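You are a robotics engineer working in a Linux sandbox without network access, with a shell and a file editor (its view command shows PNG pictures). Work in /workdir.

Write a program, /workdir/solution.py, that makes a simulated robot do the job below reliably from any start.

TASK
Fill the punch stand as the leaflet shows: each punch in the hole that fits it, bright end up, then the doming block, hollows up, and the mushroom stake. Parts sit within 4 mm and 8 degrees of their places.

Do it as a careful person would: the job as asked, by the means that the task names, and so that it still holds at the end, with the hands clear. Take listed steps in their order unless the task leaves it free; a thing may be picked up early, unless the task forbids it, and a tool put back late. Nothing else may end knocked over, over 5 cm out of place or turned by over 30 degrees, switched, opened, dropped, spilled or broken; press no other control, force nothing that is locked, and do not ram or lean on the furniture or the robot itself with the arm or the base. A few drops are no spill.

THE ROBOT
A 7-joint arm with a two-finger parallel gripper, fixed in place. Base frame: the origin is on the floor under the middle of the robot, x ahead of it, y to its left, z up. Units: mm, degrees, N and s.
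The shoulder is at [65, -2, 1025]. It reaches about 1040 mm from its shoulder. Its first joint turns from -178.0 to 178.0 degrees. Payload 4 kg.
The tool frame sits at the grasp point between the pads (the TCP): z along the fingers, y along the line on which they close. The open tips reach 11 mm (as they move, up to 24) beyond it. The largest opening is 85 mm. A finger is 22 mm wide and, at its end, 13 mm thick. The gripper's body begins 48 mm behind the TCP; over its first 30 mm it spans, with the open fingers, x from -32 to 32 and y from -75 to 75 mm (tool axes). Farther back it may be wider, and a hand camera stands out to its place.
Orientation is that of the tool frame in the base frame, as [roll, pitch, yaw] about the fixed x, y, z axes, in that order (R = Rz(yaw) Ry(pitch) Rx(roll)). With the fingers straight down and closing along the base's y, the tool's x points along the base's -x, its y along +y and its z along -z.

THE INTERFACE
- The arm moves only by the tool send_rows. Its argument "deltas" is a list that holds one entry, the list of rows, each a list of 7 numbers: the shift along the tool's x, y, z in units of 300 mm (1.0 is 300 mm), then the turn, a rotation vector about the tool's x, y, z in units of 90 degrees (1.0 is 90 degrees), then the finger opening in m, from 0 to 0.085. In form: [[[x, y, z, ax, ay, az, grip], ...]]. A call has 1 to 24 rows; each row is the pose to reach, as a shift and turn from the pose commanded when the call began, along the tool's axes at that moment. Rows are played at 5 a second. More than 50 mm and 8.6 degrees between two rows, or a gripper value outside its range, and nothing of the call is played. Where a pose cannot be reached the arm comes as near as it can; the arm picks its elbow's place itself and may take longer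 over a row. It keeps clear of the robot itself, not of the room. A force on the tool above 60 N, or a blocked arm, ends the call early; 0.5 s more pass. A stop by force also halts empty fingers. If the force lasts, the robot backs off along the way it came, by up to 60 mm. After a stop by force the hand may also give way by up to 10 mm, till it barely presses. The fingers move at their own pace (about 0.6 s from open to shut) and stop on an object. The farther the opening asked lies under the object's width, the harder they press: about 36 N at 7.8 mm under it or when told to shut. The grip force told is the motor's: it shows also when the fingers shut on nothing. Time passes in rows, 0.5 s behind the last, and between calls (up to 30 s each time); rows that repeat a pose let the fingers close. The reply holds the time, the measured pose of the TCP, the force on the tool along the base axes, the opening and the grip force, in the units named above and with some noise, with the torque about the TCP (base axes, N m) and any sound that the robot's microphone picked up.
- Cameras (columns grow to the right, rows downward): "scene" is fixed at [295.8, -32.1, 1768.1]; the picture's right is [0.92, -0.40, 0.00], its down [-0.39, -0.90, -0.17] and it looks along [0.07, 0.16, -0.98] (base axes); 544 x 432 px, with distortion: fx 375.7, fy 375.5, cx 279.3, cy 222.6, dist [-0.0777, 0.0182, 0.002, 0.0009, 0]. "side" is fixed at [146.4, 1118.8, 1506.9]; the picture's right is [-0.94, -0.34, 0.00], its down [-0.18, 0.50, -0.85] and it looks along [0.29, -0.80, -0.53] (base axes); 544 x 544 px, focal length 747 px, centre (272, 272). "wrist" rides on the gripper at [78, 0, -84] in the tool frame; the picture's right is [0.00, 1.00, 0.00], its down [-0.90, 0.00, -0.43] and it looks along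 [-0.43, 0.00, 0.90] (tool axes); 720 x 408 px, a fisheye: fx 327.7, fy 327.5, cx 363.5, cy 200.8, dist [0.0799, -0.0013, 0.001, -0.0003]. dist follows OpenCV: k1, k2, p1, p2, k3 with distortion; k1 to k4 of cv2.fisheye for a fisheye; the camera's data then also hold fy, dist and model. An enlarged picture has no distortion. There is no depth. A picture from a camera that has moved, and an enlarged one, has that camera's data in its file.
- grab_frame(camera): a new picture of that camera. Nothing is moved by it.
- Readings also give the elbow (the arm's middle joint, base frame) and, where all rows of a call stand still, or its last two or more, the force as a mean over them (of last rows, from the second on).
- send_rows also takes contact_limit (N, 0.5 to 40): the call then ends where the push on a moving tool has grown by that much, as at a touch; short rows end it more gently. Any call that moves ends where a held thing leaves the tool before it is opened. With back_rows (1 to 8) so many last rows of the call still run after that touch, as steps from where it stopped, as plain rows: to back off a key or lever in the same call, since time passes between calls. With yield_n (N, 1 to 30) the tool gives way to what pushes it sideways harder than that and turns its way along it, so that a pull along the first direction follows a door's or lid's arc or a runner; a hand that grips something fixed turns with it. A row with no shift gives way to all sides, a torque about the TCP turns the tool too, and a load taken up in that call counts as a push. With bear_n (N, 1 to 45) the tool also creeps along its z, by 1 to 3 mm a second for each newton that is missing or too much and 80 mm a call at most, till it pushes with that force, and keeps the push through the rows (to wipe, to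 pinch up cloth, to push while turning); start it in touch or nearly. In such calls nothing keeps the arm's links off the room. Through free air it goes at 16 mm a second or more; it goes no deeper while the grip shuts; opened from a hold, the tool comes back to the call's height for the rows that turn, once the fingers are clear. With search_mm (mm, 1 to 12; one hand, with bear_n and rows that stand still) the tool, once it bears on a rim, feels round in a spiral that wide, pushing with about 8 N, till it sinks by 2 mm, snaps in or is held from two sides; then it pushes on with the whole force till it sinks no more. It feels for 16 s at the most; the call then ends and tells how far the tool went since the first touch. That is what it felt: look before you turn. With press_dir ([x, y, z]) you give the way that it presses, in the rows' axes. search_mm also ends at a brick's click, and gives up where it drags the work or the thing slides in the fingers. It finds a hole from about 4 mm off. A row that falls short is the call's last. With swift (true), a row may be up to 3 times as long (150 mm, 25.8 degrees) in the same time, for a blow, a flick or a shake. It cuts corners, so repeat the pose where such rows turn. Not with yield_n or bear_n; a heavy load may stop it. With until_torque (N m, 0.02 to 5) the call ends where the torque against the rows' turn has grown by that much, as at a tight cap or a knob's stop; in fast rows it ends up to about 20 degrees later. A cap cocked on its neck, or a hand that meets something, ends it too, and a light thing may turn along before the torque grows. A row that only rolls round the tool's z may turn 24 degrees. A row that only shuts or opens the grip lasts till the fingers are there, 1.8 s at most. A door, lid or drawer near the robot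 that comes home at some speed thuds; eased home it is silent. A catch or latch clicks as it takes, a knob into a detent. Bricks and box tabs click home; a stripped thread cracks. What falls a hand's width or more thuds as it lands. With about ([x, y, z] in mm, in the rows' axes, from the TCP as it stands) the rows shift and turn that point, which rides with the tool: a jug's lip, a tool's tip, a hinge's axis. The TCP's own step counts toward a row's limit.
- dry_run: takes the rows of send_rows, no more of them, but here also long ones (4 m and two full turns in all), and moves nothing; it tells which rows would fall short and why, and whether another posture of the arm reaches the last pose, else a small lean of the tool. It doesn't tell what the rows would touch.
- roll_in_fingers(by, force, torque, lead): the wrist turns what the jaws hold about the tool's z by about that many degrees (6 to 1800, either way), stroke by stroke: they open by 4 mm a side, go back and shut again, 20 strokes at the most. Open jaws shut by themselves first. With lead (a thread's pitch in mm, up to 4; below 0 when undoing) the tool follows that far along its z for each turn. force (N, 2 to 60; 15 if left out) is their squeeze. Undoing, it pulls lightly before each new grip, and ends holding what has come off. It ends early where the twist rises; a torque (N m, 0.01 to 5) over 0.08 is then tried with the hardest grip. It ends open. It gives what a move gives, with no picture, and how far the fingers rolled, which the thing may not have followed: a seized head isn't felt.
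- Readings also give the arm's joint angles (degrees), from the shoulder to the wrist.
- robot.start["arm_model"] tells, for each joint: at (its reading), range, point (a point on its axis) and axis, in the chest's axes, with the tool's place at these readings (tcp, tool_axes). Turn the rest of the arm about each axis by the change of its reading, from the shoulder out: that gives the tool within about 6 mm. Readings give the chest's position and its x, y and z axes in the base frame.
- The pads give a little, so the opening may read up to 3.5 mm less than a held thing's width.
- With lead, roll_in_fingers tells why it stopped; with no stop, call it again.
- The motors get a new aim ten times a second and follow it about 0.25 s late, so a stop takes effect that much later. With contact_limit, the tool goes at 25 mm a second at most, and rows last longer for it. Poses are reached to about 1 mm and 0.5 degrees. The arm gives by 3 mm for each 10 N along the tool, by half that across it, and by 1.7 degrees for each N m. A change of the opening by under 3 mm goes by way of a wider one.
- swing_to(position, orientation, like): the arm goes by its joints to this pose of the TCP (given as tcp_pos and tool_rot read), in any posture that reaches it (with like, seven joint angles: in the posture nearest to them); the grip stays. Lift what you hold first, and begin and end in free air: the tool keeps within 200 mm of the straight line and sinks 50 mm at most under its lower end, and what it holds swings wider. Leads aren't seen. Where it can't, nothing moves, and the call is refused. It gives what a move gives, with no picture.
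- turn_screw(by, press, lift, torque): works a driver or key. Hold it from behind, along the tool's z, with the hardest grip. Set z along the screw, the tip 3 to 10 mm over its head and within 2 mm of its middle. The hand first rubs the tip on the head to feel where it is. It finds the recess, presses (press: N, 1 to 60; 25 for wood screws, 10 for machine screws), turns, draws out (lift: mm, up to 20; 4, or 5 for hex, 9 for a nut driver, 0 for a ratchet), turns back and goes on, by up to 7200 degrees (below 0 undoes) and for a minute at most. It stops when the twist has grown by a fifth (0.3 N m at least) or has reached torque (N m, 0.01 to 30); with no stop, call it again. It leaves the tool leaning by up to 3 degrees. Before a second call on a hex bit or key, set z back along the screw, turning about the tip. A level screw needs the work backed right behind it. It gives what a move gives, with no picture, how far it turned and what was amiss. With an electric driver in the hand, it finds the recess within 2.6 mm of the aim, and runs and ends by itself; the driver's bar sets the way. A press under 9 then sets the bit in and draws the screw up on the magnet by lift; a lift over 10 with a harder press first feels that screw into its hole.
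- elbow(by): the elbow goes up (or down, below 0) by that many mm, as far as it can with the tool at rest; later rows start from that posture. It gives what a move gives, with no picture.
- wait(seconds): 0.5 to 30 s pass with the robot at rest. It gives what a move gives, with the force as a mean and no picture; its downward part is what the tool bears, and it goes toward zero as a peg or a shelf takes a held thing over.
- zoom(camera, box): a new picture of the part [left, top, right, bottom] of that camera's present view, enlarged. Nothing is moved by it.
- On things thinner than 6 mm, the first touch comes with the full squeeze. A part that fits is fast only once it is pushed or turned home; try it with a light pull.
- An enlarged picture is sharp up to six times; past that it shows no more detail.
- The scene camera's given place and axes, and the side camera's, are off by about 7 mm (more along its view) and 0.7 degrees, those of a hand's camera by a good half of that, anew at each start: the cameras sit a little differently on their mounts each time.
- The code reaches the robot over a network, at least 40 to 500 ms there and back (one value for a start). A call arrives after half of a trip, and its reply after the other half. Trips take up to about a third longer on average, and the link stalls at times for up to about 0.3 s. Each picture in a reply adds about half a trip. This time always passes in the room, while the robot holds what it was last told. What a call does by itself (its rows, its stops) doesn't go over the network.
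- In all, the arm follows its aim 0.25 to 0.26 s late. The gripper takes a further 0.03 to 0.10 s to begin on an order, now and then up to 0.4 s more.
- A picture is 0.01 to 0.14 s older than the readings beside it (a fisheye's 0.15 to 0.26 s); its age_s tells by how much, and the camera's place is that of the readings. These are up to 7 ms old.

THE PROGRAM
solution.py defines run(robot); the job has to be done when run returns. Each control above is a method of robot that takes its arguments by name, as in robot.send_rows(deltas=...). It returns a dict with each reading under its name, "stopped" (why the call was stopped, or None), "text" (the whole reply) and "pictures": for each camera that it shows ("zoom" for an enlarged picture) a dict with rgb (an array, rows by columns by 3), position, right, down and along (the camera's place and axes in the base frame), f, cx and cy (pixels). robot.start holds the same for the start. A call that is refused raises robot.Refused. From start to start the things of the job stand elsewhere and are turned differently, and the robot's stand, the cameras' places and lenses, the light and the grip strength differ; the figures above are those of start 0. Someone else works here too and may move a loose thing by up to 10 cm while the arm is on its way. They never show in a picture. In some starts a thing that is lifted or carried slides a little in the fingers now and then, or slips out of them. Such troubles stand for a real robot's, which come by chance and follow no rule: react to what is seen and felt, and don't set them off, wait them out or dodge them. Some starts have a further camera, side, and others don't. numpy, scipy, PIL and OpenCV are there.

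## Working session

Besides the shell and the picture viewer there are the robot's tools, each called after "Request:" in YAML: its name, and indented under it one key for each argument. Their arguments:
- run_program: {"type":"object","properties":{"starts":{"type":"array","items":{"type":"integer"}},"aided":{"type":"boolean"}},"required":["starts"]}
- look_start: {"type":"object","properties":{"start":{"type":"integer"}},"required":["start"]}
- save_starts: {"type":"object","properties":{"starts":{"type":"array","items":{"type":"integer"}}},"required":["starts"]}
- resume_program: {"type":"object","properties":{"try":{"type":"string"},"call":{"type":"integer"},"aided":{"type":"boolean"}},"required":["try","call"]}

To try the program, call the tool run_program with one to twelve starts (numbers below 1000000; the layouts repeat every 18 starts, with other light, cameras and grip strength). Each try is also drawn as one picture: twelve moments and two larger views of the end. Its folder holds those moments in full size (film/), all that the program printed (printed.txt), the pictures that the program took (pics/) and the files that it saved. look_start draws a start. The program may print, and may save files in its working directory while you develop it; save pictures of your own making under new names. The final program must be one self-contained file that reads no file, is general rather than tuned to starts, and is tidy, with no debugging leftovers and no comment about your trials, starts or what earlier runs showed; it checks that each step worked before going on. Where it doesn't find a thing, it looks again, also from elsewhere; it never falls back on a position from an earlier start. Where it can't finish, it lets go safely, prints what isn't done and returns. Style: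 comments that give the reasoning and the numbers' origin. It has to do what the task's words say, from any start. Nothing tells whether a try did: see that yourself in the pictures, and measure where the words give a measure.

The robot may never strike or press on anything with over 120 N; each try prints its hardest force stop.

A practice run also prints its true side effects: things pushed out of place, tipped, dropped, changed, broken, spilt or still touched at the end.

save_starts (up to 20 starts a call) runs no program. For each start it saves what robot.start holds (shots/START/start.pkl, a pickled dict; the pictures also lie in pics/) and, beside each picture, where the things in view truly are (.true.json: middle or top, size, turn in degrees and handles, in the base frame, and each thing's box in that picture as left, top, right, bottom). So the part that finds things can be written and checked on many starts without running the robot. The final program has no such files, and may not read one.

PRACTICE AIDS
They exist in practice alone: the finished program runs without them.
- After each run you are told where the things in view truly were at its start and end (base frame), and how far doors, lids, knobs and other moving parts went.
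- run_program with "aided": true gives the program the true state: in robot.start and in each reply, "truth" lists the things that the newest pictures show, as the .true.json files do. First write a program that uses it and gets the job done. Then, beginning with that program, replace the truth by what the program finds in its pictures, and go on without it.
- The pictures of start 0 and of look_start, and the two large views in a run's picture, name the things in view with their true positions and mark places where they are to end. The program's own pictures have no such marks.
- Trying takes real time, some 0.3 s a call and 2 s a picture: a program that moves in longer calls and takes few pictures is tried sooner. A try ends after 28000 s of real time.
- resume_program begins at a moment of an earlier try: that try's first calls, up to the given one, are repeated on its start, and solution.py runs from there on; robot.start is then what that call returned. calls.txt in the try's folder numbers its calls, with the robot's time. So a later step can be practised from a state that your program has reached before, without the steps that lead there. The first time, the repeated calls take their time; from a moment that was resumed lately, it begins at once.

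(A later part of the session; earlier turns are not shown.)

View /workdir/v/b8.png

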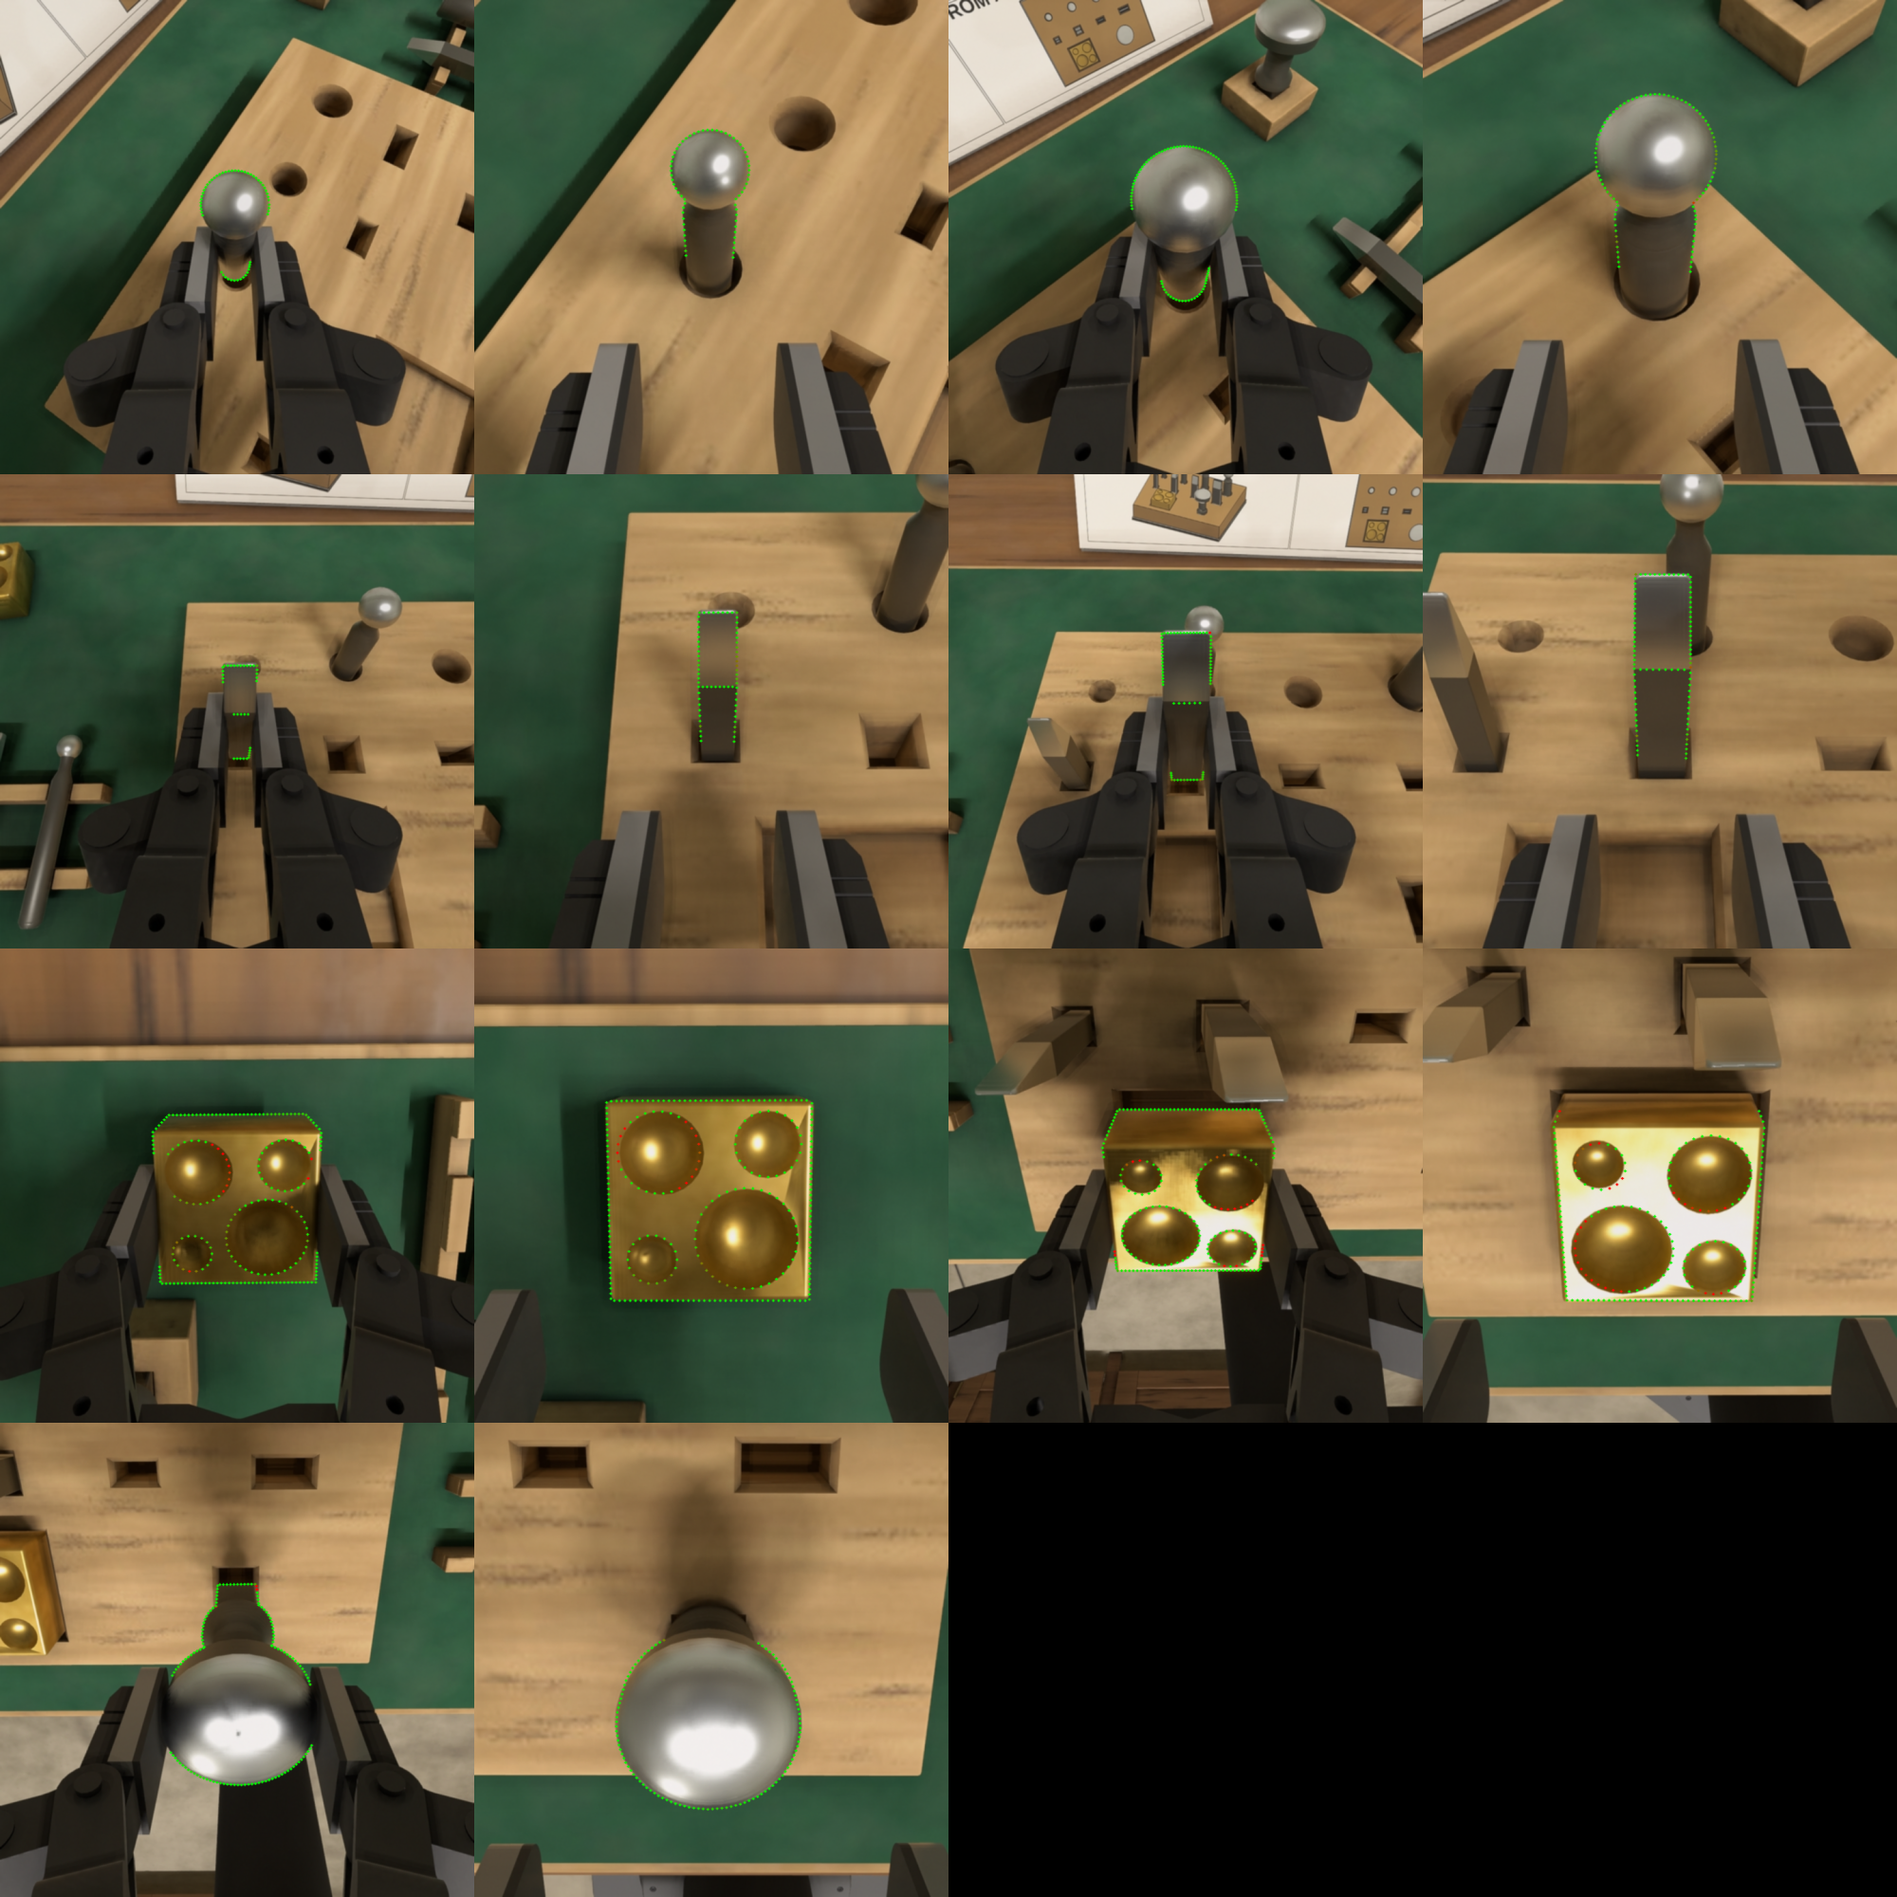

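```bash
cd /workdir && cat dev/exp1.py; cut -c1-220 runs/007_start0/printed.txt | head -70; grep -B4 -A3 SETBACK runs/006_start8/printed.txt | cut -c1-220
```

```text
def run(robot):
    a=A(robot); arm=a.arm
    np.set_printoptions(precision=2,suppress=True,linewidth=200)
    for q in ([20,45,0,85,0,50,0],[20,62,0,40,0,80,0],[50,40,14,113,-114,-59,22]):
        arm.travel(np.array(q,float)); arm.call('wait',seconds=1); T0=arm.pose; c=np.zeros(3)
        print('posture',q,'swing error',*difference(a.P.arm.pose(np.array(q,float)),T0))
        for d in [(0,0,0),(0,0,0),(.5,0,0),(.5,0,0),(.5,0,0),(.5,0,0),(-.5,0,0),(-.5,0,0),(-1,0,0),(0,1,0),(0,1,0),(0,-2,0),(0,0,1),(0,0,-1),(0,0,20),(0,0,0),(0,0,-20),(0,0,0),(20,0,0),(-20,0,0)]:
            c+=d; arm.call('send_rows',deltas=[[[*(x/300 for x in d),0,0,0,0.085]]*3]); o,w=difference(T0,arm.pose); print('  ',d,'err',o-c,w)
    arm.travel(np.array([0,20,0,95,70,30,0.]))
    for q6 in (20,14,10,6,3,0,-3,-6,-10,-14,-20,-30):
        q=np.array([0,20,0,95,70+(30-q6),q6,0.]); T=a.P.arm.pose(q)
        try:
            arm.call('swing_to',position=T[:3,3].tolist(),orientation=Rotation.from_matrix(T[:3,:3]).as_euler('xyz',degrees=True).tolist(),like=q.tolist()); print(q,arm.posture,arm.reading['t'])
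        except Setback as e: print(q,e)
    for k in (0,2,0,2,1,6,6):
        part=a.parts[k]
        for rep in range(3):
            try:
                cost,leg=a.P.leg(part,part.pose,[shift(z=0)@part.pose],False,arm.posture); g=leg.grasp
                arm.grip(g.width+GAP); arm.travel(leg.before); pick=part.pose@g.pose
                arm.move(pick@shift(z=-STAND_OFF)); arm.move(pick,contact_limit=12); w=arm.grip(0); arm.held=w; print(part.name,g.family,'w',w)
                for i in range(4):
                    arm.move(shift(z=30)@arm.pose,step=8); print('   up',i,arm.reading['t'],arm.reading['gripper_width'])
                arm.call('wait',seconds=5); a.snap('x',arm.pose[:3,3],60); print('   ',a.truth[part.name]['centre'],a.truth[part.name]['tilt'],part.middle(arm.pose@inv(g.pose)))
                arm.move(shift(z=10)@pick); arm.move(pick,step=3,contact_limit=8)
            except Setback as e: print('   SETBACK',e,arm.reading['t'],arm.reading['tcp_pos'],arm.reading['stopped'])
            arm.grip(g.width+GAP); arm.move(arm.pose@shift(z=-60)); a.snap('x',part.middle(part.pose),60); t=a.truth[part.name]; print('   now',t['centre'],t['yaw'],t['tilt']); part.pose=true_pose(part,t)
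posture [20, 45, 0, 85, 0, 50, 0] swing error [ 0.16  0.44 -0.29] [-0.01 -0.2  -0.19]
   (0, 0, 0) err [ 0.  -0.   0.1] [-0. -0.  0.]
   (0, 0, 0) err [ 0.  -0.   0.1] [-0.   0.1 -0. ]
   (0.5, 0, 0) err [-0.5 -0.   0.1] [-0. -0.  0.]
   (0.5, 0, 0) err [-0.45 -0.33  0.2 ] [-0. -0.  0.]
   (0.5, 0, 0) err [-0.27  0.13  0.1 ] [-0. -0.  0.]
   (0.5, 0, 0) err [ 0.55  0.3  -0.01] [-0. -0.  0.]
   (-0.5, 0, 0) err [ 0.22 -0.33  0.09] [-0.   0.1 -0. ]
   (-0.5, 0, 0) err [ 0.72 -0.33  0.19] [-0. -0.  0.]
   (-1, 0, 0) err [ 0.45 -0.37  0.1 ] [-0.   0.1 -0. ]
   (0, 1, 0) err [ 0.36 -1.4   0.2 ] [-0. -0.  0.]
   (0, 1, 0) err [ 0.48 -0.97  0.3 ] [-0. -0.  0.]
   (0, -2, 0) err [ 0.27 -0.43  0.2 ] [-0. -0.  0.]
   (0, 0, 1) err [ 0.4  -0.49  0.3 ] [-0. -0.  0.]
   (0, 0, -1) err [ 0.49 -0.46 -0.2 ] [-0.   0.1 -0. ]
   (0, 0, 20) err [ 0.82 -0.58  0.1 ] [-0. -0.  0.]
   (0, 0, 0) err [ 0.85 -0.67  0.1 ] [-0. -0.  0.]
   (0, 0, -20) err [ 0.96 -1.46  0.6 ] [-0.   0.1 -0. ]
   (0, 0, 0) err [ 0.87 -1.49  0.9 ] [-0. -0.  0.]
   (20, 0, 0) err [ 0.69 -0.91  0.63] [-0. -0.  0.]
   (-20, 0, 0) err [ 0.43 -1.44  0.3 ] [-0.   0.1 -0. ]
posture [20, 62, 0, 40, 0, 80, 0] swing error [-0.26 -0.1  -0.18] [-0.01  0.4  -0.19]
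   (0, 0, 0) err [-0.  0.  0.] [0. 0. 0.]
   (0, 0, 0) err [-0.  0.  0.] [0. 0. 0.]
   (0.5, 0, 0) err [ 1.03 -0.4  -0.14] [ 0.  -0.1  0. ]
   (0.5, 0, 0) err [ 0.53 -0.4  -0.14] [0. 0. 0.]
   (0.5, 0, 0) err [ 0.79  0.73 -0.06] [ 0.  -0.1  0. ]
   (0.5, 0, 0) err [ 1.08 -0.25  0.01] [ 0.  -0.1  0. ]
   (-0.5, 0, 0) err [ 1.57 -0.25 -0.19] [0. 0. 0.]
   (-0.5, 0, 0) err [ 0.44 -0.11  0.26] [0. 0. 0.]
   (-1, 0, 0) err [-0.09 -0.03  0.1 ] [0. 0. 0.]
   (0, 1, 0) err [ 0.58 -0.25  0.18] [ 0.  -0.1  0. ]
   (0, 1, 0) err [0.47 0.51 0.29] [0. 0. 0.]
   (0, -2, 0) err [0.29 0.42 0.59] [0. 0. 0.]
   (0, 0, 1) err [ 0.29  0.42 -0.41] [0. 0. 0.]
   (0, 0, -1) err [0.29 0.42 0.59] [0. 0. 0.]
   (0, 0, 20) err [-0.55  1.29  0.32] [-0.  -0.3  0. ]
   (0, 0, 0) err [-0.43  1.24  0.02] [-0.  -0.3  0. ]
   (0, 0, -20) err [0.62 0.34 0.08] [-0.  -0.3  0. ]
   (0, 0, 0) err [0.64 0.34 0.48] [-0.  -0.3  0. ]
   (20, 0, 0) err [ 0.22 -0.36  1.74] [-0.  -0.3  0. ]
   (-20, 0, 0) err [ 0.38 -0.49 -0.61] [-0.  -0.2  0. ]
posture [50, 40, 14, 113, -114, -59, 22] swing error [ 0.25 -0.2  -0.04] [ 0.06 -0.11  0.14]
   (0, 0, 0) err [-0.  0.  0.] [ 0. -0. -0.]
   (0, 0, 0) err [-0.  0.  0.] [ 0. -0. -0.]
   (0.5, 0, 0) err [-0.5  0.   0. ] [ 0. -0. -0.]
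   (0.5, 0, 0) err [-0.16  0.19 -0.45] [-0.09  0.02  0.05]
   (0.5, 0, 0) err [-0.75  0.21 -0.4 ] [ 0. -0. -0.]
   (0.5, 0, 0) err [-0.56  0.18  0.81] [ 0. -0. -0.]
   (-0.5, 0, 0) err [-0.37 -0.59  0.14] [ 0. -0. -0.]
   (-0.5, 0, 0) err [-0.34  0.03 -0.49] [-0.09  0.02  0.05]
   (-1, 0, 0) err [-0.01  0.09 -0.05] [ 0. -0. -0.]
   (0, 1, 0) err [ 0.24  0.28 -0.05] [0.01 0.02 0.05]
   (0, 1, 0) err [0.1  0.58 0.03] [0.01 0.02 0.05]
   (0, -2, 0) err [-0.51  0.49 -0.25] [ 0. -0. -0.]
   (0, 0, 1) err [-1.12  0.13  0.27] [ 0. -0. -0.]
   (0, 0, -1) err [-1.03  0.12  1.22] [-0.09  0.02  0.05]
   (0, 0, 20) err [-1.26  0.82  0.76] [ 0. -0. -0.]
   (0, 0, 0) err [-1.32  0.86  0.64] [-0.09  0.02  0.05]
   (0, 0, -20) err [-0.37  1.29  0.1 ] [0.01 0.02 0.05]
   (0, 0, 0) err [-0.34  1.32  0.35] [ 0. -0. -0.]
   (20, 0, 0) err [0.04 0.84 0.48] [0.01 0.02 0.05]
   (-20, 0, 0) err [1.05 1.54 0.04] [ 0.    0.09 -0.03]
[ 0. 20.  0. 95. 80. 20.  0.] [ 2.3 20.   2.8 95.1 79.3 19.6  0.1] 123.5
[ 0. 20.  0. 95. 86. 14.  0.] [ 1.3 20.   1.6 95.1 85.9 13.8 -0.3] 124.7
[ 0. 20.  0. 95. 90. 10.  0.] [ 1.4 20.   1.9 95.2 91.8  9.2 -2.4] 126.0
[ 0. 20.  0. 95. 94.  6.  0.] [ 1.  20.   1.1 95.  93.   5.9  0.9] 127.1
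[ 0. 20.  0. 95. 97.  3.  0.] [-0.9 20.  -1.1 95.  97.8  3.3 -0.3] 128.2
[  0.  20.   0.  95. 100.   0.   0.] [-0.8 20.  -1.  95.  99.4  0.3  0.8] 129.4
[  0.  20.   0.  95. 103.  -3.   0.] [  0.1  19.9   0.1  95.1 101.1  -3.    2. ] 130.5
    before 127.5 [598.0, 283.8, 838.7] [-179.9, -0.2, -0.1] F [-0.1, 0.1, 0.3] [0.01, 0.0, 0.04] w 22.6 0.1 None [ 19.  53. -20.  65.  17.  64. -39.]
    truth {'name': 'tiny doming punch', 'centre': [603.0, 284.0, 764.0], 'size': [13.0, 13.0, 85.0], 'yaw': -90.0, 'tilt': 90, 'foot_top_z': [756.0, 772.0]}
    at 134.5 [597.7, 284.5, 777.5] [180.0, 0.3, 0.0] F [-0.2, -0.2, -0.3] [-0.03, 0.01, 0.02] w 22.6 0.0 None [ 19.  58. -18.  67.  18.  58. -39.]
    shut 139.6 [598.2, 284.2, 779.1] [-179.9, 0.0, 0.1] F [-0.5, -0.2, 0.5] [0.01, 0.0, 0.02] w 9.8 36.1 None [ 19.  57. -18.  68.  18.  58. -39.]
SETBACK it slipped out of the fingers
    setback 141.6 [599.9, 283.7, 808.1] [-179.9, 0.0, 0.1] F [0.3, 0.1, 0.0] [0.03, 0.03, -0.04] w 0.1 26.3 stopped in row 5: the held thing left the tool; the commanded pose is now the measured one [ 19.  55. -19.  66. 
t: 141.6
tcp_pos: [599.9, 283.7, 808.1]
--
    before 218.8 [598.8, 426.7, 842.2] [180.0, -0.1, 0.1] F [0.3, 0.6, 0.2] [-0.01, -0.03, 0.03] w 28.0 0.1 None [ 34.  65. -16.  36.  15.  80. -43.]
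    truth {'name': 'medium doming punch', 'centre': [607.0, 427.0, 767.0], 'size': [21.0, 21.0, 92.0], 'yaw': -90.0, 'tilt': 90, 'foot_top_z': [755.0, 779.0]}
    at 225.8 [598.8, 424.5, 782.2] [-179.9, 0.1, 0.3] F [0.2, -0.1, -0.3] [0.02, 0.0, -0.03] w 28.0 0.0 None [ 34.  68. -15.  41.  15.  73. -44.]
    shut 231.1 [599.1, 427.5, 781.5] [-179.9, 0.1, -0.2] F [1.3, -1.2, 0.0] [0.01, 0.01, -0.04] w 15.4 35.7 None [ 34.  68. -15.  40.  14.  73. -44.]
SETBACK it slipped out of the fingers
    setback 232.6 [598.2, 427.1, 810.1] [-179.8, 0.1, -0.2] F [0.9, 0.3, 0.1] [0.01, 0.0, -0.03] w 0.0 28.8 None [ 34.  66. -15.  39.  14.  76. -44.]
t: 232.6
tcp_pos: [598.2, 427.1, 810.1]
--
    at 415.7 [593.6, -177.4, 776.3] [180.0, 0.4, -0.1] F [0.3, 0.3, -0.3] [0.02, -0.03, -0.01] w 27.8 0.0 None [-32.  54. -26.  79.  26.  53.  -1.]
    shut 420.9 [595.6, -177.1, 776.9] [179.7, 0.0, -0.1] F [0.5, 0.8, 0.6] [0.0, -0.02, 0.0] w 15.9 35.9 None [-32.  54. -26.  79.  27.  53.  -1.]
    lifted 422.5 [596.0, -177.5, 805.9] [-179.9, -0.2, -0.1] F [0.2, -0.4, -1.1] [0.02, 0.03, 0.0] w 15.9 36.0 None [-33.  52. -27.  78.  25.  56.   0.]
    truth {'name': 'slim planisher', 'centre': [600.0, -177.0, 791.0], 'size': [16.0, 7.0, 85.0], 'yaw': -90.0, 'tilt': 90, 'foot_top_z': [788.0, 795.0]} [ 600.5 -177.3  791.5]
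SETBACK swing_to was refused (it found no way there; nothing moved)
    setback 426.8 [596.2, -177.4, 805.9] [153.4, 8.2, 69.8] F [-0.1, -0.7, 0.2] [0.01, 0.04, -0.02] w 15.9 35.7 None [-17.  40.  -7. 109.  72.  16.  17.]
t: 426.8
tcp_pos: [596.2, -177.4, 805.9]
--
    at 450.9 [597.4, 332.5, 779.5] [179.9, -0.1, 0.0] F [-0.5, 0.5, 0.4] [0.0, -0.03, 0.06] w 33.6 0.1 None [ 24.  60. -18.  61.  18.  62. -42.]
    shut 456.1 [598.5, 332.5, 777.5] [180.0, -0.1, 0.0] F [0.1, 1.1, 0.2] [0.03, 0.01, 0.01] w 22.0 35.3 None [ 24.  60. -18.  61.  18.  62. -42.]
    lifted 457.6 [598.8, 333.0, 805.7] [179.9, -0.1, 0.0] F [0.1, -0.8, -2.0] [0.0, 0.0, 0.02] w 22.0 36.0 None [ 24.  58. -18.  59.  17.  65. -41.]
    truth {'name': 'broad planisher', 'centre': [602.0, 333.0, 792.0], 'size': [22.0, 9.0, 90.0], 'yaw': -90.0, 'tilt': 90, 'foot_top_z': [787.0, 796.0]} [602.3 333.5 791.7]
SETBACK swing_to was refused (it found no way there; nothing moved)
    setback 462.0 [597.8, 332.4, 806.9] [150.1, -13.3, 72.5] F [-0.7, -0.2, -1.1] [0.0, 0.0, 0.01] w 22.0 35.6 None [ 38.  46.  -3.  97.  66.  23. -30.]
t: 462.0
tcp_pos: [597.8, 332.4, 806.9]
```

```bash
cd /workdir && sed -n '76,200p' runs/007_start0/printed.txt | grep -v "   up [123]" | cut -c1-160 | head -60
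```

```text
tiny doming punch (0, 90, False) w 9.6
   up 0 155.2 9.6
    [452.0, 284.0, 882.0] 90 [453.14 284.27 884.52]
   now [452.0, 284.0, 764.0] -90.0 90
tiny doming punch (0, 90, False) w 9.5
   up 0 186.9 9.5
    [452.0, 283.0, 883.0] 90 [453.31 282.82 884.11]
   now [452.0, 285.0, 764.0] -90.0 90
tiny doming punch (0, 90, False) w 9.6
   up 0 218.1 9.6
    [453.0, 284.0, 884.0] 90 [452.71 284.47 884.51]
   now [452.0, 286.0, 764.0] -90.0 90
medium doming punch (0, 90, False) w 15.3
   up 0 250.1 15.3
    [456.0, 428.0, 886.0] 90 [456.08 427.58 886.49]
   now [458.0, 428.0, 767.0] -90.0 90
medium doming punch (0, 90, False) w 15.6
   up 0 280.7 15.6
    [458.0, 428.0, 887.0] 90 [457.91 427.87 887.77]
   now [459.0, 428.0, 767.0] -90.0 90
medium doming punch (0, 90, False) w 15.5
   up 0 311.6 15.5
    [460.0, 428.0, 886.0] 90 [460.41 427.67 886.37]
   now [458.0, 427.0, 767.0] -90.0 90
tiny doming punch (0, 90, False) w 9.6
   up 0 343.8 9.6
    [451.0, 286.0, 884.0] 90 [452.09 285.73 883.97]
   now [452.0, 286.0, 764.0] -90.0 90
tiny doming punch (0, 90, False) w 9.7
   up 0 375.4 9.7
    [452.0, 286.0, 883.0] 90 [452.66 285.85 883.9 ]
   now [452.0, 286.0, 764.0] -90.0 90
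tiny doming punch (0, 90, False) w 9.6
   up 0 406.4 7.8
   SETBACK it slipped out of the fingers 407.5 [448.0, 286.3, 809.9] stopped in row 2: the held thing left the tool; the commanded pose is now the measured one
   now [451.0, 284.0, 764.0] 90.0 90
medium doming punch (0, 90, False) w 15.5
   up 0 423.5 15.5
    [459.0, 426.0, 886.0] 90 [457.96 426.15 886.2 ]
   now [458.0, 428.0, 767.0] -90.0 90
medium doming punch (0, 90, False) w 15.4
   up 0 455.1 15.4
    [458.0, 429.0, 886.0] 90 [457.25 428.68 887.23]
   now [459.0, 428.0, 767.0] -90.0 90
medium doming punch (0, 90, False) w 15.8
   up 0 485.6 15.8
    [460.0, 427.0, 888.0] 90 [459.91 426.67 886.97]
   now [458.0, 428.0, 767.0] -90.0 90
small doming punch (0, 90, False) w 12.9
   up 0 525.2 12.9
    [439.0, -226.0, 885.0] 90 [ 439.07 -226.    885.98]
   now [439.0, -227.0, 765.0] 90.0 90
small doming punch (0, 90, False) w 12.1
   up 0 555.8 12.1
    [439.0, -228.0, 886.0] 90 [ 438.47 -227.43  885.63]
   now [441.0, -223.0, 765.0] 90.0 90
small doming punch (0, 90, False) w 12.8
   up 0 587.0 12.8
    [441.0, -223.0, 886.0] 90 [ 440.64 -222.56  885.8 ]
   now [441.0, -227.0, 765.0] 90.0 90
```

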